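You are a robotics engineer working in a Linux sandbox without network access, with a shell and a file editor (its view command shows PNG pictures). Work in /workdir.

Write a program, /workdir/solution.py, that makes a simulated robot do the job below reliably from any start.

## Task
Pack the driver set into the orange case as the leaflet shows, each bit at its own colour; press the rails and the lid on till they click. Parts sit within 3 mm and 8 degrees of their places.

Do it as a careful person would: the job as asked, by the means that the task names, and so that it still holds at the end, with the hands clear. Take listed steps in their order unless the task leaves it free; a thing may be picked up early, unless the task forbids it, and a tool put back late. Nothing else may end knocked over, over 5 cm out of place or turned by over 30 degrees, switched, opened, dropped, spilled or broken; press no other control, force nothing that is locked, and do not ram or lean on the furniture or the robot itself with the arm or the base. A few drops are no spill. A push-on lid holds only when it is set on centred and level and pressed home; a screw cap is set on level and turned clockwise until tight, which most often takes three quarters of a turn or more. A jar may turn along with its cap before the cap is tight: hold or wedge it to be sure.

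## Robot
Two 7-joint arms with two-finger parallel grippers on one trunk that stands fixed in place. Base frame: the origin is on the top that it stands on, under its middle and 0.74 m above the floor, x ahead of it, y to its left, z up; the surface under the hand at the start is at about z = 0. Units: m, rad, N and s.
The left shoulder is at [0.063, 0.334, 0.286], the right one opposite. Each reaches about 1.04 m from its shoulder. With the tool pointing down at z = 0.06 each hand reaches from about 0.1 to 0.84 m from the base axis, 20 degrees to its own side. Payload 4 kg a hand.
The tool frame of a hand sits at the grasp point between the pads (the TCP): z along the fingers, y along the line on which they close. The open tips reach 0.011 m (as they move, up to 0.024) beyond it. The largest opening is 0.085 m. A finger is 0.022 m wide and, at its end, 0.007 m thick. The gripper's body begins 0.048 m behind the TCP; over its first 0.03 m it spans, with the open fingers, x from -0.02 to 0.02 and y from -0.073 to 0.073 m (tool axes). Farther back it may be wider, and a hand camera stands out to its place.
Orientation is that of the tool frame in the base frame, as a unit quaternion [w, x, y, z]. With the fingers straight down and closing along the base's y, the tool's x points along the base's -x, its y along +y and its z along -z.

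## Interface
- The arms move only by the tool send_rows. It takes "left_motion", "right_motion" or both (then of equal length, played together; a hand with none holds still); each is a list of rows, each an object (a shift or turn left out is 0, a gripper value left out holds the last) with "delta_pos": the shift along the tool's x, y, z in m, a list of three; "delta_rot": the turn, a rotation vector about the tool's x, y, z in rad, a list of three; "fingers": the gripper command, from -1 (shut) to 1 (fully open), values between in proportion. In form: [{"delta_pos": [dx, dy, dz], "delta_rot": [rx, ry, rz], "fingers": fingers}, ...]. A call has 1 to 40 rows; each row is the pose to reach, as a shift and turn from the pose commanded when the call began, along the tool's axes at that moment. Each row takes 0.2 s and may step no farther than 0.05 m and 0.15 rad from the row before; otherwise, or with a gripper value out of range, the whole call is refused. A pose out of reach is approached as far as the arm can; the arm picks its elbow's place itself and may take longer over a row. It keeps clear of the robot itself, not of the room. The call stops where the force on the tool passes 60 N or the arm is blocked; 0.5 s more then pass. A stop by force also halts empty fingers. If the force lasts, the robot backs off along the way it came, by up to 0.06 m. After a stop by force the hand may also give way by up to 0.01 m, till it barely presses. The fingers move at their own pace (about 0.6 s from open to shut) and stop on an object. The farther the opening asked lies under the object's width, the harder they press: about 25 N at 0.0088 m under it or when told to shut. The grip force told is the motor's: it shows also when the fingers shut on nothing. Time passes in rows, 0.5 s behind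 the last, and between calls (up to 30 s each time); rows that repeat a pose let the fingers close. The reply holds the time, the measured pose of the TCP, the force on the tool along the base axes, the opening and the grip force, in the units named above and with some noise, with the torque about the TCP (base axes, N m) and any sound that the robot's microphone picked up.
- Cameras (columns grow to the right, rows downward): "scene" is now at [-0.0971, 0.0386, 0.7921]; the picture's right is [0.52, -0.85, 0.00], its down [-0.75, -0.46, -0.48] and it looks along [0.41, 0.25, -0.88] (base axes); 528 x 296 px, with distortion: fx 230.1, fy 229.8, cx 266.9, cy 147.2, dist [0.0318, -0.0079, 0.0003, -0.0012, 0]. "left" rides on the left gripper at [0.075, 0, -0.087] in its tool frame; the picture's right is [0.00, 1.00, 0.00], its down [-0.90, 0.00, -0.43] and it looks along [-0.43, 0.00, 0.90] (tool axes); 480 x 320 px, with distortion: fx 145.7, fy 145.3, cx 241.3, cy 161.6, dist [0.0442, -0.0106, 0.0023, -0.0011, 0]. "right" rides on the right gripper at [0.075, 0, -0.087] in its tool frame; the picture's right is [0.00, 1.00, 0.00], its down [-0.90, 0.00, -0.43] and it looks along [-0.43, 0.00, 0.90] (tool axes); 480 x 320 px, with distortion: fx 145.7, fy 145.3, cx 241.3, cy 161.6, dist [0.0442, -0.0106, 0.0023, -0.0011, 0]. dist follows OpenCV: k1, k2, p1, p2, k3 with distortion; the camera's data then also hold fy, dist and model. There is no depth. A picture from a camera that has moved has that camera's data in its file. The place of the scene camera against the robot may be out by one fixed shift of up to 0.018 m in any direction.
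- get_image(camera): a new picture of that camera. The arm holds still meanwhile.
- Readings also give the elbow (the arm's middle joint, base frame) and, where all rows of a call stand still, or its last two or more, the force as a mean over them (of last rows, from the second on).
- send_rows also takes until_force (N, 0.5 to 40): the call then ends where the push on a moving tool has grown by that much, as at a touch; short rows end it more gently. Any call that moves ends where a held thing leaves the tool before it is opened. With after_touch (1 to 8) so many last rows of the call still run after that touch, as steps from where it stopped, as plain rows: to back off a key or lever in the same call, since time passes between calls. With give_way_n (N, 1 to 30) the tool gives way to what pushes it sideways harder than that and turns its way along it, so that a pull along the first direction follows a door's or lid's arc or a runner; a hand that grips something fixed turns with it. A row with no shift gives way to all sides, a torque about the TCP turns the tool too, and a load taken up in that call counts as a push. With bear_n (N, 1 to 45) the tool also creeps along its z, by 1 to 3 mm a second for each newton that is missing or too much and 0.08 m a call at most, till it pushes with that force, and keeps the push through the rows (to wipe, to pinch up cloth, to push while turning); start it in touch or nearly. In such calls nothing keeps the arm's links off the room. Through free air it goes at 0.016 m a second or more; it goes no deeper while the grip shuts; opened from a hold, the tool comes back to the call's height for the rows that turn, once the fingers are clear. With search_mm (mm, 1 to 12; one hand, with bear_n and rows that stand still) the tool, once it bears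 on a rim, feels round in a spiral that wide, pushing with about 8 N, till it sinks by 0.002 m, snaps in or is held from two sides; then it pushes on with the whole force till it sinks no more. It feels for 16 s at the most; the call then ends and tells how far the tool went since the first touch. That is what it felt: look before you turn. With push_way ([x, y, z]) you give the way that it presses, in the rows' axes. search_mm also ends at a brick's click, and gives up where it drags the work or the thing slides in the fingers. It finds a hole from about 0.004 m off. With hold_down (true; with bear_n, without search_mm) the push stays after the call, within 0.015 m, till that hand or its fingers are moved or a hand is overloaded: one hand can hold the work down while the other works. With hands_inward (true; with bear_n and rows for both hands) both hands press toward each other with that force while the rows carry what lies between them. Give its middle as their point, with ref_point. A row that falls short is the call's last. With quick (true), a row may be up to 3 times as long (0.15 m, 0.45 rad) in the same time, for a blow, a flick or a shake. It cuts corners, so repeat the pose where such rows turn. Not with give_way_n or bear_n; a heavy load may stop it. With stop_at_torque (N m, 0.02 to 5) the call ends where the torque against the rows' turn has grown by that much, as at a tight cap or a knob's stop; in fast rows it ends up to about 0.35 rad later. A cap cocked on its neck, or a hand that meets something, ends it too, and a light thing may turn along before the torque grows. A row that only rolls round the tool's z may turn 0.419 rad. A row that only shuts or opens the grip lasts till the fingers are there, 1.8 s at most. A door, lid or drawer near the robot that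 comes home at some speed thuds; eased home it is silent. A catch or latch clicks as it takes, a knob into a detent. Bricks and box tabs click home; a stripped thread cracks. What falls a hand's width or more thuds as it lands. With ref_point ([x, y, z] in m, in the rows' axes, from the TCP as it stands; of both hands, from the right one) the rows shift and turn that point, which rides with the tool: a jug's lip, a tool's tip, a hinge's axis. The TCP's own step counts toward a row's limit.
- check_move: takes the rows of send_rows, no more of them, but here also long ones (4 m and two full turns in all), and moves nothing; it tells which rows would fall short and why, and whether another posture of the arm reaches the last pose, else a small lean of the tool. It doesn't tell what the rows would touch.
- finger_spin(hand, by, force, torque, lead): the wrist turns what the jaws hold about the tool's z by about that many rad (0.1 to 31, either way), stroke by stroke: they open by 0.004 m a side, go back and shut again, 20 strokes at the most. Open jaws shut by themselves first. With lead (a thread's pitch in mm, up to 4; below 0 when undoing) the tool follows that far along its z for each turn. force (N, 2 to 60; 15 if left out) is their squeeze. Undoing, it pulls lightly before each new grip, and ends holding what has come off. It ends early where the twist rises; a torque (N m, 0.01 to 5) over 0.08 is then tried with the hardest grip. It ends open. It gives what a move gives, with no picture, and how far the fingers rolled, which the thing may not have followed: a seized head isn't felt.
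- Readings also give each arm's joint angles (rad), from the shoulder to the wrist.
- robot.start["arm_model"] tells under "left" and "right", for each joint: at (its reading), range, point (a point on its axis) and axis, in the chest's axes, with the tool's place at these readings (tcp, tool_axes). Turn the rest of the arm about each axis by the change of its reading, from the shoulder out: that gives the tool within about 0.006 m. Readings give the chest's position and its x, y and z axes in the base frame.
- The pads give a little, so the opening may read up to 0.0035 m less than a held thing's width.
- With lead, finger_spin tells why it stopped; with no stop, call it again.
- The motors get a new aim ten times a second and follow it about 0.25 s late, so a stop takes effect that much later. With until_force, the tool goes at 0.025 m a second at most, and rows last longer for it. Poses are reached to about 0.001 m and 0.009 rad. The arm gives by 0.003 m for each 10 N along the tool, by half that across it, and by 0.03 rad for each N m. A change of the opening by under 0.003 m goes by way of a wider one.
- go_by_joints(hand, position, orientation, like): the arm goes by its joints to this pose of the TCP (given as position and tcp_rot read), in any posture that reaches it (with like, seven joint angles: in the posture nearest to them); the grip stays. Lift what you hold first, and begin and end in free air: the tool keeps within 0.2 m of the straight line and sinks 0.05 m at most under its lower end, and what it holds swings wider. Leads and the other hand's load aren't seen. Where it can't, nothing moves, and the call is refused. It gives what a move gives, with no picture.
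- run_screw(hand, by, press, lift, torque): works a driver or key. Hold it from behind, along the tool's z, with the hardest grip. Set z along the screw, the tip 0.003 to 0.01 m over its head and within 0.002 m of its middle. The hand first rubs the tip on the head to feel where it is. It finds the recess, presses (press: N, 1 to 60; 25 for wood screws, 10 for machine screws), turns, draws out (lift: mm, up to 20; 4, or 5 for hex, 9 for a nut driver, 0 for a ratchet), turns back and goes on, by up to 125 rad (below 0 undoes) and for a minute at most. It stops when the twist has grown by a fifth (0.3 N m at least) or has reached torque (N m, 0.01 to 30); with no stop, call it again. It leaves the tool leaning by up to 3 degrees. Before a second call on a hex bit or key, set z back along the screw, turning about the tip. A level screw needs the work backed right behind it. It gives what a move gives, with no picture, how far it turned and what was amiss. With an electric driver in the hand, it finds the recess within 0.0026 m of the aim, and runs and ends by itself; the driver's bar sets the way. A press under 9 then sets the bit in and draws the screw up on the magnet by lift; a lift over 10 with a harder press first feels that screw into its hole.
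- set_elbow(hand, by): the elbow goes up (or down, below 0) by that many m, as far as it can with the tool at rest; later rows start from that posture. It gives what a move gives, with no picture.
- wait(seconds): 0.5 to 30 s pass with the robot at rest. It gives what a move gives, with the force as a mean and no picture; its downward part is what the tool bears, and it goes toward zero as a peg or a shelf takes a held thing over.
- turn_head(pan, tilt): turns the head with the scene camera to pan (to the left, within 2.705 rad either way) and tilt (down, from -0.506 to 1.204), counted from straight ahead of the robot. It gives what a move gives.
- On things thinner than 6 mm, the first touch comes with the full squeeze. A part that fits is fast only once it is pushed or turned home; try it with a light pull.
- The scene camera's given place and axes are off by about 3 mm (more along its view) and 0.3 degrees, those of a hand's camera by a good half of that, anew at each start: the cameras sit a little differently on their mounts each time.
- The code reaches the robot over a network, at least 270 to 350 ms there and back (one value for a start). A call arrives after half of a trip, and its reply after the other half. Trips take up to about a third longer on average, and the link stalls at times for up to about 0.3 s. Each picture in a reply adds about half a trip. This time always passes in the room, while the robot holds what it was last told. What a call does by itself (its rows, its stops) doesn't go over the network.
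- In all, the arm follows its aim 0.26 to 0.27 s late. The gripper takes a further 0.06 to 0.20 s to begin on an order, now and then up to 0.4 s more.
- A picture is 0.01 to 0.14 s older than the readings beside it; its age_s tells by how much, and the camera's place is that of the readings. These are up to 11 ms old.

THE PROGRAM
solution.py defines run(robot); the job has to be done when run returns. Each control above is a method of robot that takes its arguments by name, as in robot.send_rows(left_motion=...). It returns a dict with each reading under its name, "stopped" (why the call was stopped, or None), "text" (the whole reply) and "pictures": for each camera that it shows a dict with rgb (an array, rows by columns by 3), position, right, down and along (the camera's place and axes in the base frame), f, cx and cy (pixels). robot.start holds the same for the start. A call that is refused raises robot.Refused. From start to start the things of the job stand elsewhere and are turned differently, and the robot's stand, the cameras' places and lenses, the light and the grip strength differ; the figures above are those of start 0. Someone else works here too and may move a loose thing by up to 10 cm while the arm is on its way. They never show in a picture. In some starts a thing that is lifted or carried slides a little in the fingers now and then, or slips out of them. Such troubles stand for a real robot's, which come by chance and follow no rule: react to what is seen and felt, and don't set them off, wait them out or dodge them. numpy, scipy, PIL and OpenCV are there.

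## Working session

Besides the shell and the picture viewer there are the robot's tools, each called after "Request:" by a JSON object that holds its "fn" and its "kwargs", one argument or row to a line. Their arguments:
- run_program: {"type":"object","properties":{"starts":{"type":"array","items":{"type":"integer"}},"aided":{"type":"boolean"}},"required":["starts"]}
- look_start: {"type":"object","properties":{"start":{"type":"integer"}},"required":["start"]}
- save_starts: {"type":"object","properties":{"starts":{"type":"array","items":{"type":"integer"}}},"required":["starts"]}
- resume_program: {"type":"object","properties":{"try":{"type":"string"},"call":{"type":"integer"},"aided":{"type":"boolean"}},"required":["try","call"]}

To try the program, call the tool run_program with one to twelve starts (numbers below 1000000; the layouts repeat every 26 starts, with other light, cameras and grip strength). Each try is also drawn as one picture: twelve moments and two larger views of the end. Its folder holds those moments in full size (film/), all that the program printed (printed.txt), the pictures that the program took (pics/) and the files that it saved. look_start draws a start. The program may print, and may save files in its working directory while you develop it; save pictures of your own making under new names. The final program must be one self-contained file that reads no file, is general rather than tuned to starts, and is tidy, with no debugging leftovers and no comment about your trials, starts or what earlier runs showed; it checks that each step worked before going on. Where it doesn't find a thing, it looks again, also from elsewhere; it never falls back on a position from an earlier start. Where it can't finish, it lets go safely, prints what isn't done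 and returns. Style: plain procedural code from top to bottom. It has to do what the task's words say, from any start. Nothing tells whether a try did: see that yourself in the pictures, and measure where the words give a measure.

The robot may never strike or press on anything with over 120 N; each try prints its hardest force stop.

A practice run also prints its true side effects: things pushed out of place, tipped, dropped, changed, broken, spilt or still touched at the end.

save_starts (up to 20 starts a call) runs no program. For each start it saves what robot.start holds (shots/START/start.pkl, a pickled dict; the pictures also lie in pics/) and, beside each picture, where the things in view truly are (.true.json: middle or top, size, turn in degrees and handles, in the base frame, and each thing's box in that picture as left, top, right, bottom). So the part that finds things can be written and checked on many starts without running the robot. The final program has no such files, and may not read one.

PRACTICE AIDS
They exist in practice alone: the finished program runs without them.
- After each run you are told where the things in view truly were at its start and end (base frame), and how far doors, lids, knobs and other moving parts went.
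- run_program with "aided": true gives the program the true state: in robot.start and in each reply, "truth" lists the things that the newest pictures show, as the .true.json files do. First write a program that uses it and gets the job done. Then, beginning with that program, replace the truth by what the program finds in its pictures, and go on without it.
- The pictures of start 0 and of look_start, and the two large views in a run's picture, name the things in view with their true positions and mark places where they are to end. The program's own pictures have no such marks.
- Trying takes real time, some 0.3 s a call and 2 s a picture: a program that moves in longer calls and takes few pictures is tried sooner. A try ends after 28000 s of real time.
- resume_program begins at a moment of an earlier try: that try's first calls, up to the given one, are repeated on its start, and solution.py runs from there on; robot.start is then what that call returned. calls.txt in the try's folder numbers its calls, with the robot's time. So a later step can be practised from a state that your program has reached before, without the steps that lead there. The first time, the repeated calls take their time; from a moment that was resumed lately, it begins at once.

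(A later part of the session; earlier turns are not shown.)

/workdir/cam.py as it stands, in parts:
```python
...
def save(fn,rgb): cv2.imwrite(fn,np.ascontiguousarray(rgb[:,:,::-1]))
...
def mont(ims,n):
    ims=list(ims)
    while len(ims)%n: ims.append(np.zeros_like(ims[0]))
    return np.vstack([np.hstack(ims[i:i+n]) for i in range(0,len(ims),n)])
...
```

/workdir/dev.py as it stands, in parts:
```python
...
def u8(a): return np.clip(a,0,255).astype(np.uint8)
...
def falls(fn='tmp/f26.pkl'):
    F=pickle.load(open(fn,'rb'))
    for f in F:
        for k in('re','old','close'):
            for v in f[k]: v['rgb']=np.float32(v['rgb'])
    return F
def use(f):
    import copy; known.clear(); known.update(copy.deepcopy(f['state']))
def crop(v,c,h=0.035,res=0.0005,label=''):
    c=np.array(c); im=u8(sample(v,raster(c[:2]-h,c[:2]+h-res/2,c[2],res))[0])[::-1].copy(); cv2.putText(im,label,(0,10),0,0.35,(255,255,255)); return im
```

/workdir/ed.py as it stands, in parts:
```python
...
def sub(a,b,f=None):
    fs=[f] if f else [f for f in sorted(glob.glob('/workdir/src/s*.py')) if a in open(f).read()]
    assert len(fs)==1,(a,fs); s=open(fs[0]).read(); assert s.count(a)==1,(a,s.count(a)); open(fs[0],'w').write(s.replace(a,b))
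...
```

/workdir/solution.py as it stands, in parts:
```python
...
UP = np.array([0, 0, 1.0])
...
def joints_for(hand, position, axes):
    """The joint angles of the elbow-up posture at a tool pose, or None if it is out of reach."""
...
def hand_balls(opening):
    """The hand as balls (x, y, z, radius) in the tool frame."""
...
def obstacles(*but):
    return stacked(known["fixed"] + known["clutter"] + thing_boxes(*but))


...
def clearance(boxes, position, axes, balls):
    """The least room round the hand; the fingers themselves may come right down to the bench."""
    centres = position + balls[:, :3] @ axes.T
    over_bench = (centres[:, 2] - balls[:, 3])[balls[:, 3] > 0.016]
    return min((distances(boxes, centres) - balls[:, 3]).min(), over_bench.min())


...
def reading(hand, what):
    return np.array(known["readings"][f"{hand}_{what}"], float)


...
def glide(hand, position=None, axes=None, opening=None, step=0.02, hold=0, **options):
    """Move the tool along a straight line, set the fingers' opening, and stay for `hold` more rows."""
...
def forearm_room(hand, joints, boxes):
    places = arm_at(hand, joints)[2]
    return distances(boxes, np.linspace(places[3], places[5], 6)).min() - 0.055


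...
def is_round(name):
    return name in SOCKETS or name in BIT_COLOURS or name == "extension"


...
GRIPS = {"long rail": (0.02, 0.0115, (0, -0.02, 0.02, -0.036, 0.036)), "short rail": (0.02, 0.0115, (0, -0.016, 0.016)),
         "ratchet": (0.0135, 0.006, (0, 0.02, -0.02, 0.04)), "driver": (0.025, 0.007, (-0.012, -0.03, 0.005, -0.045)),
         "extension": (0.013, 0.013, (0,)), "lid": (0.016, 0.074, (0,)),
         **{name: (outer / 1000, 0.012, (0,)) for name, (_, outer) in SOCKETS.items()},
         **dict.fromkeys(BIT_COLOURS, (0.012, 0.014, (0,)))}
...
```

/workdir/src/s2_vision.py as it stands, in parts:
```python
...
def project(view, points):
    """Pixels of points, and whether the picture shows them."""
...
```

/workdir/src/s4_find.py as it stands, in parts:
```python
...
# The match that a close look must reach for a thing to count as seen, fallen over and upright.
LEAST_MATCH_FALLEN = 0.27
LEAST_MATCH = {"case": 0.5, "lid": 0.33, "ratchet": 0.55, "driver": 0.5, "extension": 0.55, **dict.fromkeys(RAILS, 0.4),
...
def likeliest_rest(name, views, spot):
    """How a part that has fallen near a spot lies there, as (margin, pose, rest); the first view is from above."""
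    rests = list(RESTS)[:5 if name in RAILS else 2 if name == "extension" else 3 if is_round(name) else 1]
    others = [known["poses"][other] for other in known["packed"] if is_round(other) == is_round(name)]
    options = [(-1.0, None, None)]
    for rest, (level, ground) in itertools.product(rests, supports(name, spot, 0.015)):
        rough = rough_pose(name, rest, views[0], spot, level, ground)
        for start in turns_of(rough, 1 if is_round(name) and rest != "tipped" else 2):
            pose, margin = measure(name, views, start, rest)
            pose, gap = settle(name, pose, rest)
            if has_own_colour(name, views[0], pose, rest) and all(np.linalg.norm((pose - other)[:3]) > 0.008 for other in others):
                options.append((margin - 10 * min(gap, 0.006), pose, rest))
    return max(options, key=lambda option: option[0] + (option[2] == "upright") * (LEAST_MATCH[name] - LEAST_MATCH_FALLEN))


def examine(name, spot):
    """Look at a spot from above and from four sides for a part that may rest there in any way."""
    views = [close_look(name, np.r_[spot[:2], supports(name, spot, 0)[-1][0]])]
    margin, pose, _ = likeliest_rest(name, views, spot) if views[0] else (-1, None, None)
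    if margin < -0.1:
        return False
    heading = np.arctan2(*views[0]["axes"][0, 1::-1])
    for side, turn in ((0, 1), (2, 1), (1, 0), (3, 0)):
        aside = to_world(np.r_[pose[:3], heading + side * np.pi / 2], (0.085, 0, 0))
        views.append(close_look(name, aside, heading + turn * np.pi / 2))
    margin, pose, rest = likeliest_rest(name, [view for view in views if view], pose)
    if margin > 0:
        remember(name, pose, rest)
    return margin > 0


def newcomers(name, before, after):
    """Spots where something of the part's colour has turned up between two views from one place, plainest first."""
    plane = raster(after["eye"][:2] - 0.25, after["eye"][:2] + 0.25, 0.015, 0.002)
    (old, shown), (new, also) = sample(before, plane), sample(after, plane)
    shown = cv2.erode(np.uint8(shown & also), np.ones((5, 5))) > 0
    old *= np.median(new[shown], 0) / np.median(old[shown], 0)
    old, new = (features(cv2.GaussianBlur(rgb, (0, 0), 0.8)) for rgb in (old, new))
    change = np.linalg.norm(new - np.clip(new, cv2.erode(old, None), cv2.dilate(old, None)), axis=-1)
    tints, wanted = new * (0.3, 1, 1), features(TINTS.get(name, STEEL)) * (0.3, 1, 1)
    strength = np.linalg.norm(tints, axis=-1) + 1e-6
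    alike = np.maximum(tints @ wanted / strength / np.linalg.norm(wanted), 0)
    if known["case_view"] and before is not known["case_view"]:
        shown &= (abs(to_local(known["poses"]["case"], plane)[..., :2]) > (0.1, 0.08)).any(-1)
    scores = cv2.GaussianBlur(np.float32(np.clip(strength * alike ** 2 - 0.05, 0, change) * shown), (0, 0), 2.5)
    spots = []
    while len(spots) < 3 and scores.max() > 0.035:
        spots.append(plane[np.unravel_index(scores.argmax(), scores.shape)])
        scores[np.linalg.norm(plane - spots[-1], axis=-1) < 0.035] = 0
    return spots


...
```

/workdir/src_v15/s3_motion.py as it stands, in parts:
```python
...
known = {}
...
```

```bash
cd /workdir; cat harness.py inject.py; echo ------; cat t35.py; echo -----; cat dev.py; echo ----; cat ed.py; echo ---; cat sm.sh; echo ---; cat seg.py; echo ---; cat fell.py; ls runs | tail -12
```

```text
# ======== dev harness
import pickle as _pk, time as _tm, traceback as _tb, sys as _sys, copy as _cp
_LOG=[]; _T={}; _TAG=['']; _STATES={}
_NM={'orange driver case':'case','eight millimetre socket':'socket 8','ten millimetre socket':'socket 10','twelve millimetre socket':'socket 12','fourteen millimetre socket':'socket 14','seventeen millimetre socket':'socket 17','extension bar':'extension','teal bit driver':'driver','long bit rail':'long rail','short bit rail':'short rail','clear case lid':'lid','long beech block':'block'}
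def _nm(n): return _NM.get(n,n.replace(' collar bit',''))
def _tp(t): return np.array([*t['centre'][:2],t['foot_top_z'][0],np.radians(t['yaw'])])
def _stack(): return '>'.join(f.name for f in _tb.extract_stack()[:-2] if f.name[0] not in '_<' and f.filename==_stack.__code__.co_filename and f.name not in('run','pack_all','pack','try_packing','route','swing','snap','close_look'))
def _state(): return _cp.deepcopy({k:v for k,v in known.items() if k not in('robot','readings','biases','surveyed')}|{'readings':{k:v for k,v in known['readings'].items() if k not in('pictures','truth','text')}})
class _Spy:
    def __init__(s,r):
        s.r=r; s.start=r.start; s.Refused=r.Refused; s.n=0; s.aided='truth' in r.start; s.last=None
        for t in r.start.get('truth',[]): _T[_nm(t['name'])]=t
    def __getattr__(s,k):
        def _call(**kw):
            if s.aided and k=='get_image' and kw['camera']!='scene' and s.last!=kw['camera']:
                if s.last is None: s.r.turn_head(pan=0,tilt=-0.5); s.r.get_image(camera='scene'); s.r.turn_head(pan=0.4,tilt=1.0); s.n+=3
                s.r.get_image(camera='left' if kw['camera']=='right' else 'right'); s.n+=1; s.last=kw['camera']
            try: r=getattr(s.r,k)(**kw)
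            except s.Refused as e:
                print('#',_stack(),'REFUSED',k,str(e)[:200],np.round(kw.get('position',0),3)); raise
            s.n+=1
            if k=='get_image':
                s.truth={_nm(t['name']):t for t in r.pop('truth',[])}; _T.update(s.truth); s.pic=dict(r['pictures'][kw['camera']])
            elif k!='check_move':
                r.pop('truth',None); h=kw.get('hand') or ('left' if 'left_motion' in kw else 'right')
                ex=[l.replace('the force on the tool changed by as much as was asked','touch').split('; the commanded')[0][:140] for l in r['text'].split('\n') if l and not l.startswith(('clock','left_','right_','chest','head','left joints','right joints'))]
                print('#',s.n,_stack(),h[0],r['clock'],r[h+'_position'],r[h+'_ft_force'],r[h+'_gripper_width'],' | '.join(ex))
            return r
        return _call
def _wrap(name,after):
    f=globals()[name]
    def _g(*a,**k):
        r=f(*a,**k); after(r,*a,**k); return r
    globals()[name]=_g
def _snap(v,camera):
    s=known['robot']; p=s.pic; p.update({k:v[k] for k in('eye','axes','tool') if k in v},tag=_TAG[0],stack=_stack(),hand=camera,truth=s.truth,call=s.n,state=_state()); _LOG.append(p); v['truth']=s.truth; v['no']=len(_LOG)-1
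    print('#',s.n,_stack(),'pic',len(_LOG)-1)
def _measure(r,name,view,pose,rest='upright'):
    view=view[0]
    if 'likeliest' in _stack(): return
    t=view['truth'].get(name); e=''
    if t: d=r[0]-_tp(t); e='err %.1f %.1f %.1f %.1f tilt %d'%(*(1000*d[:3]),np.degrees(wrap(d[3]))*(not is_round(name)),t['tilt'])
    print('M',_stack(),'|',name,'|',rest,'pic',view['no'],'score %.2f shift %.1f'%(r[1]+LEAST_MATCH[name],1000*np.hypot(*(r[0]-pose)[:2])),e)
def _plan(r,name):
    print('PLAN',name,r and (r[0],'pitch',[round(float(np.arcsin(-s['axes'][2,0])),2) for s in r[2:]],'cost',[round(float(s['cost']),2) for s in r[2:]],'lift',[round(float((s['hover']-s['position'])[2]),2) for s in r[2:]],r[2]['pose'],r[3]['pose'],r[2]['rest'],r[3]['rest']))
def _result(name):
    t=_T.get(name); c=_T.get('case')
    if not(t and c): return ''
    d=to_local(place_of(name,_tp(c)),_tp(t)[:3])*1000
    return '%.1f %.1f %.1f yaw %d tilt %d'%(*d,(not is_round(name))*((t['yaw']-c['yaw']+90)%360-90),t['tilt'])
def _pack(r,name): (not r or name in known['packed']) and print('PACK',name,'|',r,_result(name),'clicks',known['clicks'],'t',known['readings']['clock'],'call',known['robot'].n)
def _lr(r,name,views,spot):
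    t=([v['truth'][name] for v in views if name in v['truth']] or [None])[-1]; e=''
    if r[2] and t: c=corners_of(shape_of(name,r[2])); e='err %.1f %.1f %.1f tilt %d'%(*(1000*(to_world(r[1],(c.min(0)+c.max(0))/2)-t['centre'])),t['tilt'])
    print('M examine |',name,'|',r[2],len(views),'pic',views[0]['no'],'margin %.2f'%r[0],r[1],e)
_wrap('likeliest_rest',_lr); _wrap('newcomers',lambda r,n,a,b: print('M new',np.round(r,3)[...,:2].tolist(),n in b['truth'] and b['truth'][n]['centre']))
_wrap('shows_packed',lambda r,n,v: r<0.08 and print('M shows',n,round(r,2),'pic',v['no']))
_wrap('snap',_snap); _wrap('measure',_measure); _wrap('plan_packing',_plan); _wrap('plan_staging',_plan); _wrap('pack',_pack)
_wrap('calibrate',lambda r,h,v: print('CAL',h,r,known['mounts'][h]*1000))
_wrap('explore',lambda r: print('EXPLORED',r,'missing',set(SHAPES)-set(known['poses']),'off',{n:round(1000*float(np.hypot(*(p-_tp(_T[n]))[:2]))) for n,p in known['poses'].items() if n in _T and np.hypot(*(p-_tp(_T[n]))[:2])>0.004},'clutter',[np.r_[b[0][:2],2*b[2]].round(2).tolist() for b in known['clutter']]))
_run=run
def run(robot):
    np.set_printoptions(precision=4,suppress=True,linewidth=200); t=_tm.time(); c=_tm.process_time()
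    try: _run(_Spy(robot))
    except Exception: _tb.print_exc(file=_sys.stdout)
    finally:
        _pk.dump(_LOG,open('out.pkl','wb')); print('FINAL',{n:_result(n) for n in PLACES}); print('real',round(_tm.time()-t),'cpu',round(_tm.process_time()-c)); print(' '*3000)
# ======== drop injection (dev only)
_DROP=dict(p=0.7,skip=True,rail=0.25); _DONE=set(); _carry=carry; _RNG=[]
def _drop(hand,stop):
    name=known['held']
    if not _RNG: _RNG.append(np.random.default_rng(int(abs(known['robot'].start['left_position'][0])*1e6+known['robot'].start['pictures']['scene']['rgb'].sum())))
    g=_RNG[0]
    if name and name not in _DONE and reading(hand,'gripper_width')>0.004:
        _DONE.add(name)
        if g.random()<(_DROP['rail'] if name in RAILS else _DROP.get(name,_DROP['p'])):
            p,a=known['aims'][hand]; way=(stop['hover']-p)*(1,1,0); s=max(0,min(1,g.uniform(-0.6,1.1))); boxes=obstacles(name); balls=np.vstack([hand_balls(0.04),known['load']]); w=GRIPS[name][0]+0.012
            for up in (0,0.02,0.04,0.06,0.08,0.1):
                if s==0 or all(joints_for(hand,q,a) is not None and clearance(boxes,q,a,balls)>0.012 and forearm_room(hand,joints_for(hand,q,a),boxes)>0.01 for q in p+up*UP+np.linspace(0,s,20)[:,None]*way): break
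            else: s,up=0,0.04
            if up: glide(hand,p+up*UP)
            L=s*np.linalg.norm(way)
            if L>0.1: glide(hand,p+up*UP+way*s*(1-0.09/L))
            glide(hand,p+up*UP+s*way,opening=w,step=0.025,hold=2); glide(hand,opening=0); glide(hand,opening=0,hold=3)
            print('DROP',name,'share %.2f'%s,'at',reading(hand,'position'))
            if _DROP['skip']: _collect(name,hand,p)
    return _carry(hand,stop)
class _Skip(Exception): pass
def _collect(name,hand,p):
    q=reading(hand,'position'); holds(hand); known['poses'].pop(name); glide(hand,opening=0.03); _T.pop(name,None)
    S=sorted(known['surveyed'],key=lambda v:np.hypot(*(v['eye']-q)[:2]))
    _TAG[0]='re:'+name
    for v in S[:2]:
        if travel(v['camera'],*v['tool']): glide(v['camera'],opening=0.03); snap(v['camera'])
    t=_T.get(name); print('FELL',name,t,'in case frame',t and to_local(known['poses']['case'],t['centre']),'block',t and 'block' in known['poses'] and to_local(known['poses']['block'],t['centre']),'dist %.3f'%np.hypot(*(q-t['centre'])[:2]) if t else '')
    if t and t['centre'][2]>-0.01:
        c=np.array(t['centre']); _TAG[0]='top:'+name; look_at(c+0.01*UP,0.165)
        _TAG[0]='side:'+name
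        for d in ((0.06,0,0),(-0.03,0.05,0),(-0.03,-0.05,0)): look_at(c+d,0.175)
        known['clutter'].append(box_around(np.r_[c,0],np.array([(-0.015,-0.015,-0.01),(0.015,0.015,t['foot_top_z'][1]-c[2])])))
    _TAG[0]=''; raise _Skip()
carry=_drop; _pack0=pack
def pack(name):
    if PLACES[name][0] not in known['packed']+['case'] and _DROP['skip']: _DROP[name]=1
    if name=='lid' and _DROP['skip']: _DROP[name]=1
    try: return _pack0(name)
    except _Skip: print('PACK',name,'| skipped clicks'); return False
------
from dev import *
F=falls()
def one(i):
    f=F[i]; t=f['t']; n=f['name']; use(f); known['case_view']=None; g=np.random.default_rng(i); c0=np.array(t['centre'])
    sp=sum([newcomers(n,a,b) for a,b in zip(f['old'],f['re'])],[]); d=[np.hypot(*(s-c0)[:2]) for s in sp]; lim=0.03 if is_round(n) else 0.125 if n=='lid' else 0.065
    spot=sp[np.argmax(np.array(d)<lim)] if d and min(d)<lim else c0+g.normal(0,0.003,3)
    m1,p1,r1=likeliest_rest(n,f['close'][:1],spot)
    if p1 is None: return '%d %s none'%(i,n),n,-1,-1,-1
    m,p,r=likeliest_rest(n,f['close'],p1); c=corners_of(shape_of(n,r)); e=(to_world(p,(c.min(0)+c.max(0))/2)-c0)*1000
    others=[o for o in g.permutation(list(PLACES)) if o!=n and not(o in SOCKETS and n in SOCKETS) and o!='lid' and o not in known['packed'] and (o not in f['close'][0]['truth'] or np.linalg.norm(f['close'][0]['truth'][o]['centre']-c0)>0.1)][:3]
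    neg=max([(likeliest_rest(str(o),f['close'],spot)[::2],str(o)) for o in others]+[((-1,''),'')],key=lambda x:x[0][0])
    bad=m1<0.03 or m<0.05 or abs(e).max()>2.2 or neg[0][0]>0
    return bad and '%d %s t%d %s m1 %.2f m %.2f e %.0f %.0f %.0f new %s neg %.2f %s %s'%(i,n[-6:],t['tilt'],r,m1,m,*e,bool(d and min(d)<lim),*neg[0],neg[1]),n,m1,m,bool(d and min(d)<lim)
I=[i for i,f in enumerate(F) if f['t'] and f['close']]; R=pmap(one,I)
print('\n'.join(r[0] for r in R if r[0])); print('unseen',[i for i,r in zip(I,R) if not r[4]])
-----
import sys,glob,pickle,time,re
import cam
from cam import save,mont
for f in sorted(glob.glob('/workdir/src/s*.py')): exec(compile(open(f).read(),f,'exec'))
np.set_printoptions(precision=2,suppress=True,linewidth=200)
NM={'orange driver case':'case','eight millimetre socket':'socket 8','ten millimetre socket':'socket 10','twelve millimetre socket':'socket 12','fourteen millimetre socket':'socket 14','seventeen millimetre socket':'socket 17','extension bar':'extension','teal bit driver':'driver','long bit rail':'long rail','short bit rail':'short rail','clear case lid':'lid','long beech block':'block'}
def nm(n): return NM.get(n,n.replace(' collar bit',''))
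def tp(t): return np.array([*t['centre'][:2],t['foot_top_z'][0],np.radians(t['yaw'])])
def vlog(run):
    out=[]
    for p in cam.log(run):
        v=make_view(p,p['hand']); t=p['tag'].split(':'); v['tag']=t[0]; v['name']=nm(t[-1]); v['truth']={nm(k):t for k,t in p['truth'].items()}; v['st']=p['st']; out.append(v)
    return out
def u8(a): return np.clip(a,0,255).astype(np.uint8)
def pair(v,solids,pose,hx,hy,level,cell,ground=WOOD):
    pl=raster((-hx,-hy),(hx,hy),level,cell); a=u8(sample(v,to_world(pose,pl))[0]); b=u8(paint(solids,to_local(pose,v['eye']),pl,ground))
    e=cv2.Canny(b,30,60)>0; c=a.copy(); c[e]=c[e]//2+np.uint8([0,127,127]); return c[::-1]
def Lazy(v): return v
def at(v):
    "restore state at view v and give it its range"
    import copy; known.clear(); known.update(copy.deepcopy(v['state']))
    if 'range' not in v: v['range']=clear_range(v,0 if known['held'] else reading(v['camera'],'gripper_width'))
    return v
def plog(run):
    out=[]; L=pickle.load(open(f'runs/{run}/out.pkl','rb'))
    if run<'013':
        pos={int(m[1]):np.array(eval(m[2])) for m in re.finditer(r'# (\d+) \S+ [lr] \S+ (\[.*?\])',open(f'runs/{run}/printed.txt').read())}
        for h in('left','right'):
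            b=np.median([pos[p['call']-1]-0.0302*p['down']-0.1108*p['along']-p['position'] for p in L if p['hand']==h and p['tag'] in('cal','survey')],0)
            for p in L:
                if p['hand']==h: p['position']=p['position']+b
    for p in L:
        v=make_view(p,p['hand']); t=p['tag'].split(':'); v['tag']=t[0]; v['name']=t[-1]
        for k in ('truth','stack','call','poses','eye','axes','state','tool'):
            if k in p: v[k]=p[k]
        if 'state' in p and p['hand']!='scene': v=Lazy(v)
        out.append(v)
    return out
def setup(run):
    M,T=pickle.load(open('tmp/cal.pkl','rb'))[run]; V=[remount(v,M[v['camera']]) for v in plog(run)]
    sc=[v for v in V if v['tag']=='scene']; L=find_leaflets(sc); w=find_wall(sc,max(l[0] for l in L)+0.17)
    known.clear(); known.update(poses={},fixed=robot_boxes()+room_boxes(L,w),clutter=[],rests={},packed=[],held=None,failures=[],hand='left',fallen=set())
    for v in V:
        if v['camera']!='scene': v['range']=clear_range(v,0.03)
    return V,[v for v in V if v['tag']=='survey'],T,L,w
RUNS=list(pickle.load(open('tmp/cal.pkl','rb')))
def pmap(f,xs):
    import multiprocessing; cv2.setNumThreads(1)
    with multiprocessing.Pool(2) as p: return p.map(f,xs,1)
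def falls(fn='tmp/f26.pkl'):
    F=pickle.load(open(fn,'rb'))
    for f in F:
        for k in('re','old','close'):
            for v in f[k]: v['rgb']=np.float32(v['rgb'])
    return F
def use(f):
    import copy; known.clear(); known.update(copy.deepcopy(f['state']))
def crop(v,c,h=0.035,res=0.0005,label=''):
    c=np.array(c); im=u8(sample(v,raster(c[:2]-h,c[:2]+h-res/2,c[2],res))[0])[::-1].copy(); cv2.putText(im,label,(0,10),0,0.35,(255,255,255)); return im
----
import glob
def sub(a,b,f=None):
    fs=[f] if f else [f for f in sorted(glob.glob('/workdir/src/s*.py')) if a in open(f).read()]
    assert len(fs)==1,(a,fs); s=open(fs[0]).read(); assert s.count(a)==1,(a,s.count(a)); open(fs[0],'w').write(s.replace(a,b))
def put(text,name=None):
    "replace the function (named, or first defined in text) by text"
    import re
    name=name or re.search(r'def (\w+)\(',text)[1]
    for f in sorted(glob.glob('/workdir/src/s*.py')):
        s=open(f).read(); m=re.search(r'^def %s\(.*\n(?:(?:[ \t].*)?\n)*'%name,s,re.M)
        if m:
            tail=s[m.end():]; t=text.strip('\n')
            open(f,'w').write((s[:m.start()]+(t+'\n\n\n' if t else '')+tail).rstrip('\n')+'\n'); return
    raise KeyError(name)
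---
#!/bin/bash
# summary of runs: sm.sh 014
for d in /workdir/runs/$1*; do python - $d <<'P'
import sys,re
d=sys.argv[1]; L=open(d+'/printed.txt').read().split('\n'); out=[]; pecks=0; plans=0; notes=[]
for l in L:
    if l.startswith('EXPLORED'): out.append(re.sub(r' clutter.*','',l[9:]).replace('True missing set() ',''))
    elif l.startswith('CAL') and 'False' in l: out.append(l)
    elif l.startswith('PLAN') and 'None' not in l: plans+=1
    elif l.startswith('#'):
        if 'feel_into_pocket>lower' in l: pecks+=1
        if 'REFUSED' in l: notes.append('refused')
        for m in re.findall(r'heard: ([^|]*)',l):
            if m.strip()!='snap': notes.append(m.strip())
        if 'stopped' in l and 'touch' not in l and 'left the tool' not in l: notes.append('STOP@'+l.split()[1])
    elif l.startswith('PACK'):
        n,r=l[5:].split(' | '); f=r.split(); bad=f[0]!='True'
        if f[0]=='skipped': bad=False
        if f[1]!='clicks' and not(n=='lid' and f[3]=='-10.0'): bad|=max(abs(float(x)) for x in f[1:4])>2.2 or int(f[7])>4 or min(abs(int(f[5])),abs(int(f[5])-180) if n=='lid' else 99)>3
        if bad or pecks>1 or plans>1 or notes: out.append('%s%s%s%s%s'%(n,' !!'+r if bad else '',' pecks%d'%pecks if pecks>1 else '',' plans%d'%plans if plans>1 else '',' '+','.join(notes) if notes else ''))
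        pecks=plans=0; notes=[]
    elif l.startswith(('M ','CAL','PLAN','FINAL','D ','DROP','FELL')) or not l.strip(): pass
    elif 'slipped' in l: notes.append('SLIP')
    elif l.startswith('  '): pass
    else: out.append(l[:200])
print(d.split('_')[-1],' | '.join(out))
P
done
---
import sys,re
# seg.py run part [maxlines] [regex]: log of one part
L=open('/workdir/runs/%s/printed.txt'%sys.argv[1]).read().split('\n'); cur=[]
for l in L:
    cur.append(l)
    if l.startswith(('PACK','EXPLORED')):
        if l.startswith('PACK '+sys.argv[2]+' |') or (sys.argv[2]=='explore' and l[0]=='E'):
            if len(sys.argv)>4: cur=[c for c in cur if re.search(sys.argv[4],c)]
            for c in cur[:int(sys.argv[3]) if len(sys.argv)>3 else 999]:
                c=re.sub(r'stopped in row \d+ \(\w+ hand\): ','',c).replace('insert>feel_into_pocket','F').replace('>glide','').replace(', ',' ').replace('locate>','').replace('look_at>travel','L').replace(' | upright','').replace('0.','.')
                print(re.sub(' +',' ',c)[:200].lstrip('# '))
        cur=[]
---
import re,glob,sys
for f in sorted(glob.glob('runs/%s*/printed.txt'%sys.argv[1])):
    out=[]; sh=''
    for l in open(f):
        if l.startswith('DROP'): sh=l.split('share ')[1][:4]
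        if l.startswith('FELL'):
            m=re.match(r"FELL (.*?) (\{.*\}) in case frame \[(.*?)\] block \[?(.*?)\]? dist (\S+)",l)
            if not m: out.append(l[5:].split(' None')[0]+' LOST s'+sh); continue
            t=eval(m[2]); c=[float(x) for x in m[3].split()]; b=[float(x) for x in m[4].split()] if m[4]!='False' else [9,9]
            w='CASE(%d,%d)'%(c[0]*1000,c[1]*1000) if abs(c[0])<0.12 and abs(c[1])<0.095 else 'BLOCK(%d,%d)'%(b[0]*1000,b[1]*1000) if abs(b[0])<0.125 and abs(b[1])<0.045 else ''
            out.append('%s t%d z%d %s d%d'%(m[1].replace('socket ','s'),t['tilt'],t['foot_top_z'][0]*1000,w,float(m[5])*100))
    print(f.split('/')[1][4:],'; '.join(out).replace('  ',' '))
015_start28
015_start3
015_start8
015_start9
016_start11
016_start12
016_start13
016_start18
016_start4
016_start5
016_start6
016_start7
```

```bash
cd /workdir; export OMP_NUM_THREADS=1; cat > t36.py <<'E'
from dev import *
F=falls()
ims=[]
for i in (2,26,33,62,64,71,21,50):
    f=F[i]; t=f['t']; n=f['name']; use(f); known['case_view']=None; c0=np.array(t['centre'])
    for a,b in zip(f['old'],f['re']):
        sp=newcomers(n,a,b)
        print(i,n,t['tilt'],c0,'shown',project(b,c0)[1],'eye',b['eye'],'spots',[round(1000*float(np.hypot(*(s-c0)[:2]))) for s in sp])
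        if project(b,c0)[1]: ims+=[crop(a,c0,0.05,0.001,'%d old'%i),crop(b,c0,0.05,0.001,n)]
import inspect as I
print(I.getsource(mont))
mont(ims,6,'tmp/a.png')
E
python t36.py
```

```text
2 socket 12 90 [ 0.22 -0.04  0.01] shown False eye [0.17 0.09 0.28] spots [195, 45, 40]
2 socket 12 90 [ 0.22 -0.04  0.01] shown True eye [0.38 0.09 0.28] spots [43, 44, 233]
26 socket 17 0 [0.19 0.05 0.01] shown False eye [0.37 0.12 0.28] spots [241, 228, 214]
26 socket 17 0 [0.19 0.05 0.01] shown True eye [ 0.37 -0.06  0.28] spots [82, 114, 183]
33 white 90 [0.45 0.02 0.01] shown True eye [0.37 0.12 0.28] spots [91, 41, 165]
33 white 90 [0.45 0.02 0.01] shown False eye [ 0.37 -0.06  0.28] spots [231, 120, 243]
62 socket 8 90 [ 0.33 -0.1   0.01] shown True eye [ 0.37 -0.06  0.28] spots [202, 174, 153]
62 socket 8 90 [ 0.33 -0.1   0.01] shown False eye [0.37 0.12 0.28] spots [290, 257, 222]
64 extension 90 [ 0.32 -0.16  0.01] shown False eye [ 0.2  -0.17  0.26] spots []
64 extension 90 [ 0.32 -0.16  0.01] shown True eye [ 0.37 -0.06  0.28] spots [219, 202, 243]
71 socket 8 90 [0.26 0.35 0.01] shown True eye [0.37 0.3  0.28] spots [191, 218, 346]
71 socket 8 90 [0.26 0.35 0.01] shown True eye [0.27 0.33 0.25] spots [271, 200, 227]
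21 lid 0 [0.34 0.39 0.05] shown True eye [0.37 0.3  0.28] spots [288, 181, 216]
21 lid 0 [0.34 0.39 0.05] shown False eye [0.27 0.33 0.25] spots [294, 214, 181]
50 socket 8 0 [0.36 0.16 0.03] shown True eye [0.37 0.3  0.28] spots [55, 69, 135]
50 socket 8 0 [0.36 0.16 0.03] shown True eye [0.37 0.12 0.28] spots [187, 51, 69]
def mont(ims,n):
    ims=list(ims)
    while len(ims)%n: ims.append(np.zeros_like(ims[0]))
    return np.vstack([np.hstack(ims[i:i+n]) for i in range(0,len(ims),n)])
Traceback (most recent call last):
  File "/workdir/t36.py", line 12, in <module>
    mont(ims,6,'tmp/a.png')
    ~~~~^^^^^^^^^^^^^^^^^^^
TypeError: mont() takes 2 positional arguments but 3 were given
```

```bash
cd /workdir; export OMP_NUM_THREADS=1; grep -n "def save" -A6 cam.py; cat > t36.py <<'E'
from dev import *
F=falls()
ims=[]
for i,k in ((2,1),(26,1),(33,0),(62,0),(64,1),(71,0)):
    f=F[i]; t=f['t']; n=f['name']; use(f); known['case_view']=None; c0=np.array(t['centre'])
    a,b=f['old'][k],f['re'][k]; sp=newcomers(n,a,b); A=u8(a['rgb'])[:200].copy(); B=u8(b['rgb'])[:200].copy()
    for s in sp: cv2.circle(B,tuple(int(x) for x in project(b,s)[0]),9,(255,0,0))
    cv2.circle(B,tuple(int(x) for x in project(b,c0)[0]),12,(0,255,0)); ims+=[A,B]
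save(mont(ims,2),'tmp/a.png')
E
python t36.py
```

```text
32:def save(fn,rgb): cv2.imwrite(fn,np.ascontiguousarray(rgb[:,:,::-1]))
33-def grid(c,yaw,z,hx,hy,res):
34-    xs=np.arange(-hx,hx+res/2,res); ys=np.arange(hy,-hy-res/2,-res)
35-    X,Y=np.meshgrid(xs,ys); cs,sn=np.cos(yaw),np.sin(yaw)
36-    return np.stack([c[0]+cs*X-sn*Y,c[1]+sn*X+cs*Y,np.full_like(X,z)],-1)
37-def ticks(im,hx,hy,res,st=0.01):
38-    im=im.copy(); ov=im.copy()Traceback (most recent call last):
  File "/workdir/t36.py", line 9, in <module>
    save(mont(ims,2),'tmp/a.png')
    ~~~~^^^^^^^^^^^^^^^^^^^^^^^^^
  File "/workdir/cam.py", line 32, in save
    def save(fn,rgb): cv2.imwrite(fn,np.ascontiguousarray(rgb[:,:,::-1]))
                                                          ~~~^^^^^^^^^^
TypeError: string indices must be integers, not 'tuple'
```

```bash
cd /workdir; export OMP_NUM_THREADS=1; sed -i "s/save(mont(ims,2),'tmp\/a.png')/save('tmp\/a.png',mont(ims,2))/" t36.py; python t36.py
```

```text
(no output)
```

View /workdir/tmp/a.png

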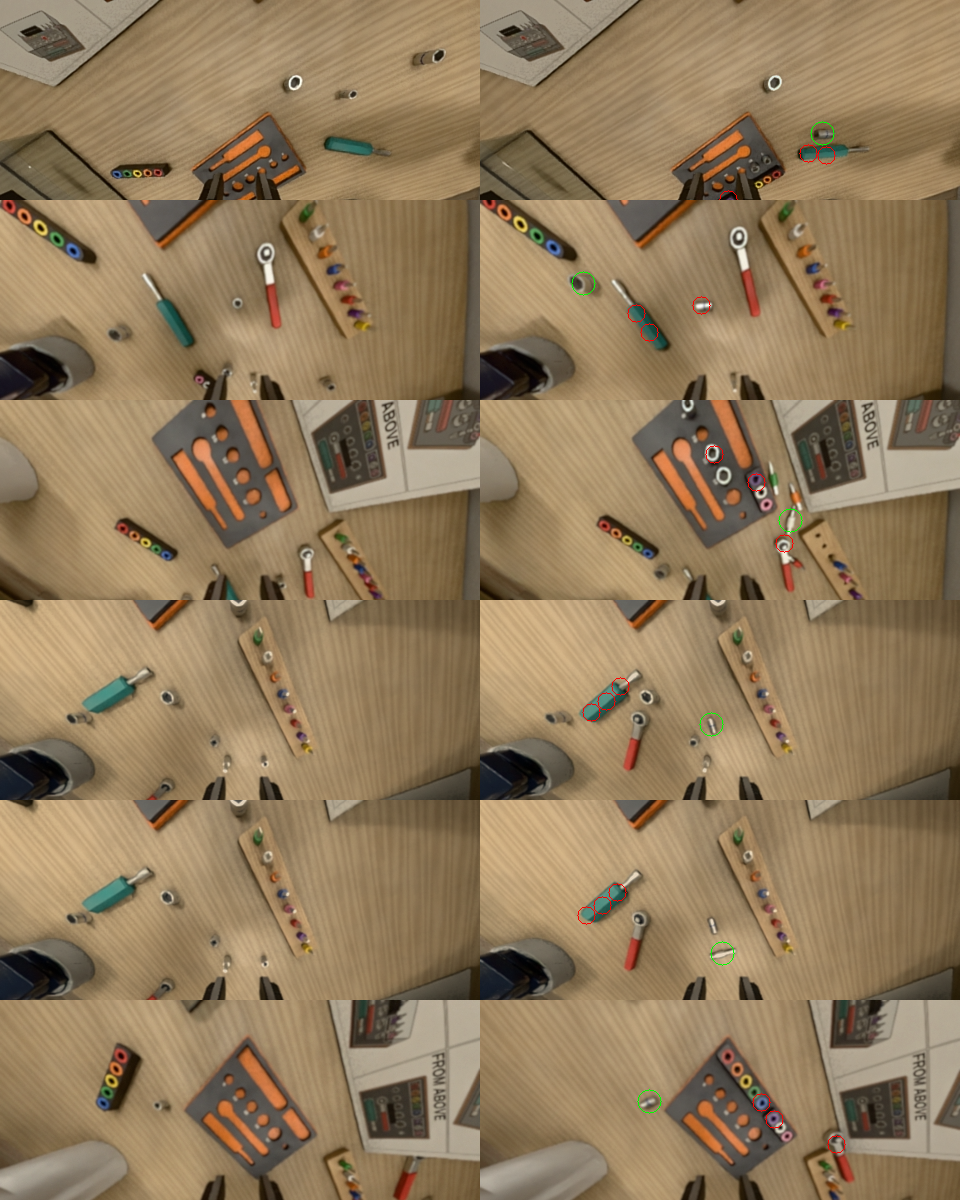

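```bash
cd /workdir; export OMP_NUM_THREADS=1; python - <<'E'
from ed import *
sub('''    others = [known["poses"][other] for other in known["packed"] if is_round(other) == is_round(name)]''',
    '''    others = [pose for other, pose in known["poses"].items() if other != name and is_round(other) == is_round(name)]''')
sub('''    while len(spots) < 3 and scores.max() > 0.035:''','''    while len(spots) < 6 and scores.max() > 0.035:''')
sub('''LEAST_MATCH_FALLEN = 0.27''','''LEAST_MATCH_FALLEN = 0.29''')
sub('''    if margin < -0.1:
        return False
    heading''','''    if margin < -0.13:
        return False
    heading''')
E
cat > inject.py <<'E'
# ======== drop injection (dev only)
_DROP=dict(p=0.3); _DONE=set(); _carry=carry; _RNG=[]
def _drop(hand,stop):
    name=known['held']
    if not _RNG: _RNG.append(np.random.default_rng(int(abs(known['robot'].start['left_position'][0])*1e6+known['robot'].start['pictures']['scene']['rgb'].sum())))
    g=_RNG[0]
    if name and name not in _DONE and reading(hand,'gripper_width')>0.004:
        _DONE.add(name); u=g.random(); s=max(0,min(1,g.uniform(-0.6,1.1)))
        if u<_DROP.get(name,_DROP['p']):
            p,a=known['aims'][hand]; way=(stop['hover']-p)*(1,1,0); boxes=obstacles(name); balls=np.vstack([hand_balls(0.04),known['load']]); w=GRIPS[name][0]+0.012
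            for up in (0,0.02,0.04,0.06,0.08,0.1):
                if s==0 or all(joints_for(hand,q,a) is not None and clearance(boxes,q,a,balls)>0.012 and forearm_room(hand,joints_for(hand,q,a),boxes)>0.01 for q in p+up*UP+np.linspace(0,s,20)[:,None]*way): break
            else: s,up=0,0.04
            if up: glide(hand,p+up*UP)
            L=s*np.linalg.norm(way)
            if L>0.1: glide(hand,p+up*UP+way*s*(1-0.09/L))
            glide(hand,p+up*UP+s*way,opening=w,step=0.025,hold=2); glide(hand,opening=0); glide(hand,opening=0,hold=3)
            print('DROP',name,'share %.2f'%s,'at',reading(hand,'position'))
    return _carry(hand,stop)
carry=_drop
E
cat src/s*.py harness.py inject.py > solution.py; python -c "import solution"
```

```text
(no output)
```

Request:
{"fn": "run_program", "kwargs": {
  "starts": [5,6,11,12],
  "aided": true
}}

```text
start 5: the program ran to its end; ended at 1943 s after 802 calls; force stops 0; side effects: none; picture: runs/017_start5/film.png
truly, at the start (base frame, m): orange driver case middle [0.354, 0.159, 0.01], turned -92.0 degrees; red collar bit middle [0.425, -0.187, 0.033], turned -94.0 degrees; orange collar bit middle [0.431, -0.109, 0.033], turned -94.0 degrees; yellow collar bit middle [0.422, -0.239, 0.033], turned -94.0 degrees; green collar bit middle [0.434, -0.057, 0.033], turned -94.0 degrees; blue collar bit middle [0.429, -0.135, 0.033], turned -94.0 degrees; purple collar bit middle [0.424, -0.213, 0.033], turned -94.0 degrees; white collar bit middle [0.432, -0.083, 0.033], turned -94.0 degrees; pink collar bit middle [0.427, -0.161, 0.033], turned -94.0 degrees; eight millimetre socket middle [0.329, 0.022, 0.014], turned -176.0 degrees; ten millimetre socket middle [0.199, -0.179, 0.014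], turned 122.0 degrees; twelve millimetre socket middle [0.492, 0.163, 0.014], turned 137.0 degrees; fourteen millimetre socket middle [0.316, -0.148, 0.014], turned 106.0 degrees; seventeen millimetre socket middle [0.38, 0.005, 0.014], turned -44.0 degrees; extension bar middle [0.252, -0.122, 0.027], turned -80.0 degrees; ratchet middle [0.222, -0.028, 0.012], turned 176.0 degrees
truly, at the end (base frame, m): orange driver case middle [0.354, 0.159, 0.01], turned -92.0 degrees; red collar bit middle [0.41, 0.233, 0.045], turned -91.0 degrees; orange collar bit middle [0.409, 0.213, 0.045], turned -91.0 degrees; yellow collar bit middle [0.409, 0.193, 0.045], turned -127.0 degrees; green collar bit middle [0.407, 0.174, 0.045], turned -91.0 degrees; blue collar bit middle [0.407, 0.153, 0.045], turned -76.0 degrees; purple collar bit middle [0.406, 0.121, 0.045], turned 17.0 degrees; white collar bit middle [0.406, 0.101, 0.045], turned -141.0 degrees; pink collar bit middle [0.405, 0.082, 0.045], turned -62.0 degrees; eight millimetre socket middle [0.372, 0.234, 0.024], turned -166.0 degrees; ten millimetre socket middle [0.371, 0.209, 0.024], turned -148.0 degrees; twelve millimetre socket middle [0.37, 0.181, 0.024], turned 130.0 degrees; fourteen millimetre socket middle [0.369, 0.15, 0.024], turned 168.0 degrees; seventeen millimetre socket middle [0.369, 0.118, 0.024], turned 14.0 degrees; extension bar middle [0.367, 0.085, 0.037], turned -54.0 degrees; ratchet middle [0.335, 0.16, 0.026], turned -92.0 degrees

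start 6: the program ran to its end; ended at 2443 s after 997 calls; force stops 0; side effects: none; picture: runs/017_start6/film.png
truly, at the start (base frame, m): orange driver case middle [0.375, 0.167, 0.01], turned -88.0 degrees; red collar bit middle [0.425, -0.148, 0.033], turned -89.0 degrees; orange collar bit middle [0.424, -0.07, 0.033], turned -89.0 degrees; yellow collar bit middle [0.427, -0.2, 0.033], turned -89.0 degrees; green collar bit middle [0.422, -0.018, 0.033], turned -89.0 degrees; blue collar bit middle [0.424, -0.096, 0.033], turned -89.0 degrees; purple collar bit middle [0.426, -0.174, 0.033], turned -89.0 degrees; white collar bit middle [0.423, -0.044, 0.033], turned -89.0 degrees; pink collar bit middle [0.425, -0.122, 0.033], turned -89.0 degrees; eight millimetre socket middle [0.348, -0.194, 0.014], turned -144.0 degrees; ten millimetre socket middle [0.287, -0.108, 0.014], turned 144.0 degrees; twelve millimetre socket middle [0.112, 0.039, 0.014], turned 25.0 degrees; fourteen millimetre socket middle [0.267, -0.012, 0.014], turned 1.0 degrees; seventeen millimetre socket middle [0.422, 0.032, 0.014], turned -116.0 degrees; extension bar middle [0.284, -0.155, 0.027], turned -59.0 degrees; ratchet middle [0.089, -0.152, 0.012], turned -168.0 degrees
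truly, at the end (base frame, m): orange driver case middle [0.375, 0.167, 0.01], turned -88.0 degrees; red collar bit middle [0.427, 0.245, 0.045], turned -89.0 degrees; orange collar bit middle [0.428, 0.224, 0.045], turned -89.0 degrees; yellow collar bit middle [0.429, 0.205, 0.045], turned -88.0 degrees; green collar bit middle [0.429, 0.185, 0.045], turned -71.0 degrees; blue collar bit middle [0.43, 0.165, 0.045], turned -88.0 degrees; purple collar bit middle [0.43, 0.133, 0.045], turned -88.0 degrees; white collar bit middle [0.431, 0.113, 0.045], turned -88.0 degrees; pink collar bit middle [0.431, 0.093, 0.045], turned -89.0 degrees; eight millimetre socket middle [0.389, 0.244, 0.024], turned -132.0 degrees; fourteen millimetre socket middle [0.392, 0.159, 0.024], turned 37.0 degrees; seventeen millimetre socket middle [0.392, 0.127, 0.024], turned -127.0 degrees; extension bar middle [0.394, 0.094, 0.037], turned 158.0 degrees; ratchet middle [0.356, 0.166, 0.026], turned -88.0 degrees; teal bit driver middle [0.323, 0.167, 0.025], turned -89.0 degrees; long bit rail middle [0.428, 0.205, 0.021], turned -88.0 degrees

start 11: the program ran to its end; ended at 4093 s after 1614 calls; force stops 0; side effects: none; picture: runs/017_start11/film.png
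truly, at the start (base frame, m): orange driver case middle [0.24, 0.149, 0.01], turned 97.0 degrees; red collar bit middle [0.484, -0.133, 0.033], turned -90.0 degrees; orange collar bit middle [0.483, -0.055, 0.033], turned -90.0 degrees; yellow collar bit middle [0.484, -0.185, 0.033], turned -90.0 degrees; green collar bit middle [0.483, -0.003, 0.033], turned -90.0 degrees; blue collar bit middle [0.483, -0.081, 0.033], turned -90.0 degrees; purple collar bit middle [0.484, -0.159, 0.033], turned -90.0 degrees; white collar bit middle [0.483, -0.029, 0.033], turned -90.0 degrees; pink collar bit middle [0.483, -0.107, 0.033], turned -90.0 degrees; eight millimetre socket middle [0.286, -0.061, 0.014], turned 47.0 degrees; ten millimetre socket middle [0.295, -0.277, 0.014], turned -119.0 degrees; twelve millimetre socket middle [0.277, -0.174, 0.014], turned 55.0 degrees; fourteen millimetre socket middle [0.347, 0.01, 0.014], turned -141.0 degrees; seventeen millimetre socket middle [0.593, -0.118, 0.014], turned 49.0 degrees; extension bar middle [0.414, -0.118, 0.027], turned -64.0 degrees; ratchet middle [0.39, -0.274, 0.012], turned -108.0 degrees
truly, at the end (base frame, m): orange driver case middle [0.24, 0.149, 0.01], turned 97.0 degrees; fourteen millimetre socket middle [0.223, 0.155, 0.024], turned 122.0 degrees; seventeen millimetre socket middle [0.563, -0.085, 0.014], turned 31.0 degrees; ratchet middle [0.26, 0.151, 0.026], turned 97.0 degrees; teal bit driver middle [0.292, 0.153, 0.025], turned 97.0 degrees; long bit rail middle [0.191, 0.107, 0.021], turned 97.0 degrees; short bit rail middle [0.18, 0.198, 0.021], turned 97.0 degrees; clear case lid middle [0.405, 0.509, 0.046], turned 176.0 degrees; long torch body middle [0.37, -0.634,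 0.066], turned -90.0 degrees; burnt lamp module middle [0.29, -0.514, 0.012], turned -90.0 degrees

start 12: the program ran to its end; ended at 2489 s after 986 calls; force stops 0; side effects: none; picture: runs/017_start12/film.png
truly, at the start (base frame, m): orange driver case middle [0.405, 0.152, 0.01], turned -99.0 degrees; red collar bit middle [0.442, -0.126, 0.033], turned -93.0 degrees; orange collar bit middle [0.446, -0.048, 0.033], turned -93.0 degrees; yellow collar bit middle [0.44, -0.178, 0.033], turned -93.0 degrees; green collar bit middle [0.448, 0.004, 0.033], turned -93.0 degrees; blue collar bit middle [0.445, -0.074, 0.033], turned -93.0 degrees; purple collar bit middle [0.441, -0.152, 0.033], turned -93.0 degrees; white collar bit middle [0.447, -0.022, 0.033], turned -93.0 degrees; pink collar bit middle [0.443, -0.1, 0.033], turned -93.0 degrees; eight millimetre socket middle [0.327, -0.064, 0.014], turned -161.0 degrees; ten millimetre socket middle [0.245, -0.04, 0.014], turned 105.0 degrees; twelve millimetre socket middle [0.283, -0.284, 0.014], turned -56.0 degrees; fourteen millimetre socket middle [0.213, -0.125, 0.014], turned -146.0 degrees; seventeen millimetre socket middle [0.373, -0.113, 0.014], turned -95.0 degrees; extension bar middle [0.29, -0.137, 0.027], turned -86.0 degrees; ratchet middle [0.1, 0.06, 0.012], turned 83.0 degrees
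truly, at the end (base frame, m): orange driver case middle [0.405, 0.152, 0.01], turned -99.0 degrees; orange collar bit middle [0.466, 0.2, 0.045], turned -94.0 degrees; yellow collar bit middle [0.464, 0.18, 0.045], turned -96.0 degrees; green collar bit middle [0.461, 0.161, 0.045], turned -97.0 degrees; blue collar bit middle [0.457, 0.141, 0.045], turned -96.0 degrees; purple collar bit middle [0.452, 0.109, 0.045], turned -96.0 degrees; white collar bit middle [0.449, 0.089, 0.045], turned -97.0 degrees; pink collar bit middle [0.447, 0.07, 0.045], turned -96.0 degrees; ten millimetre socket middle [0.363, 0.113, 0.027], turned 180.0 degrees; twelve millimetre socket middle [0.424, 0.172, 0.024], turned -52.0 degrees; fourteen millimetre socket middle [0.42, 0.143, 0.024], turned -87.0 degrees; seventeen millimetre socket middle [0.415, 0.11, 0.024], turned -69.0 degrees; extension bar middle [0.41, 0.077, 0.037], turned 62.0 degrees; ratchet middle [0.387, 0.156, 0.026], turned -98.0 degrees; teal bit driver middle [0.353, 0.163, 0.025], turned -99.0 degrees; long bit rail middle [0.464, 0.18, 0.021], turned -99.0 degrees
```

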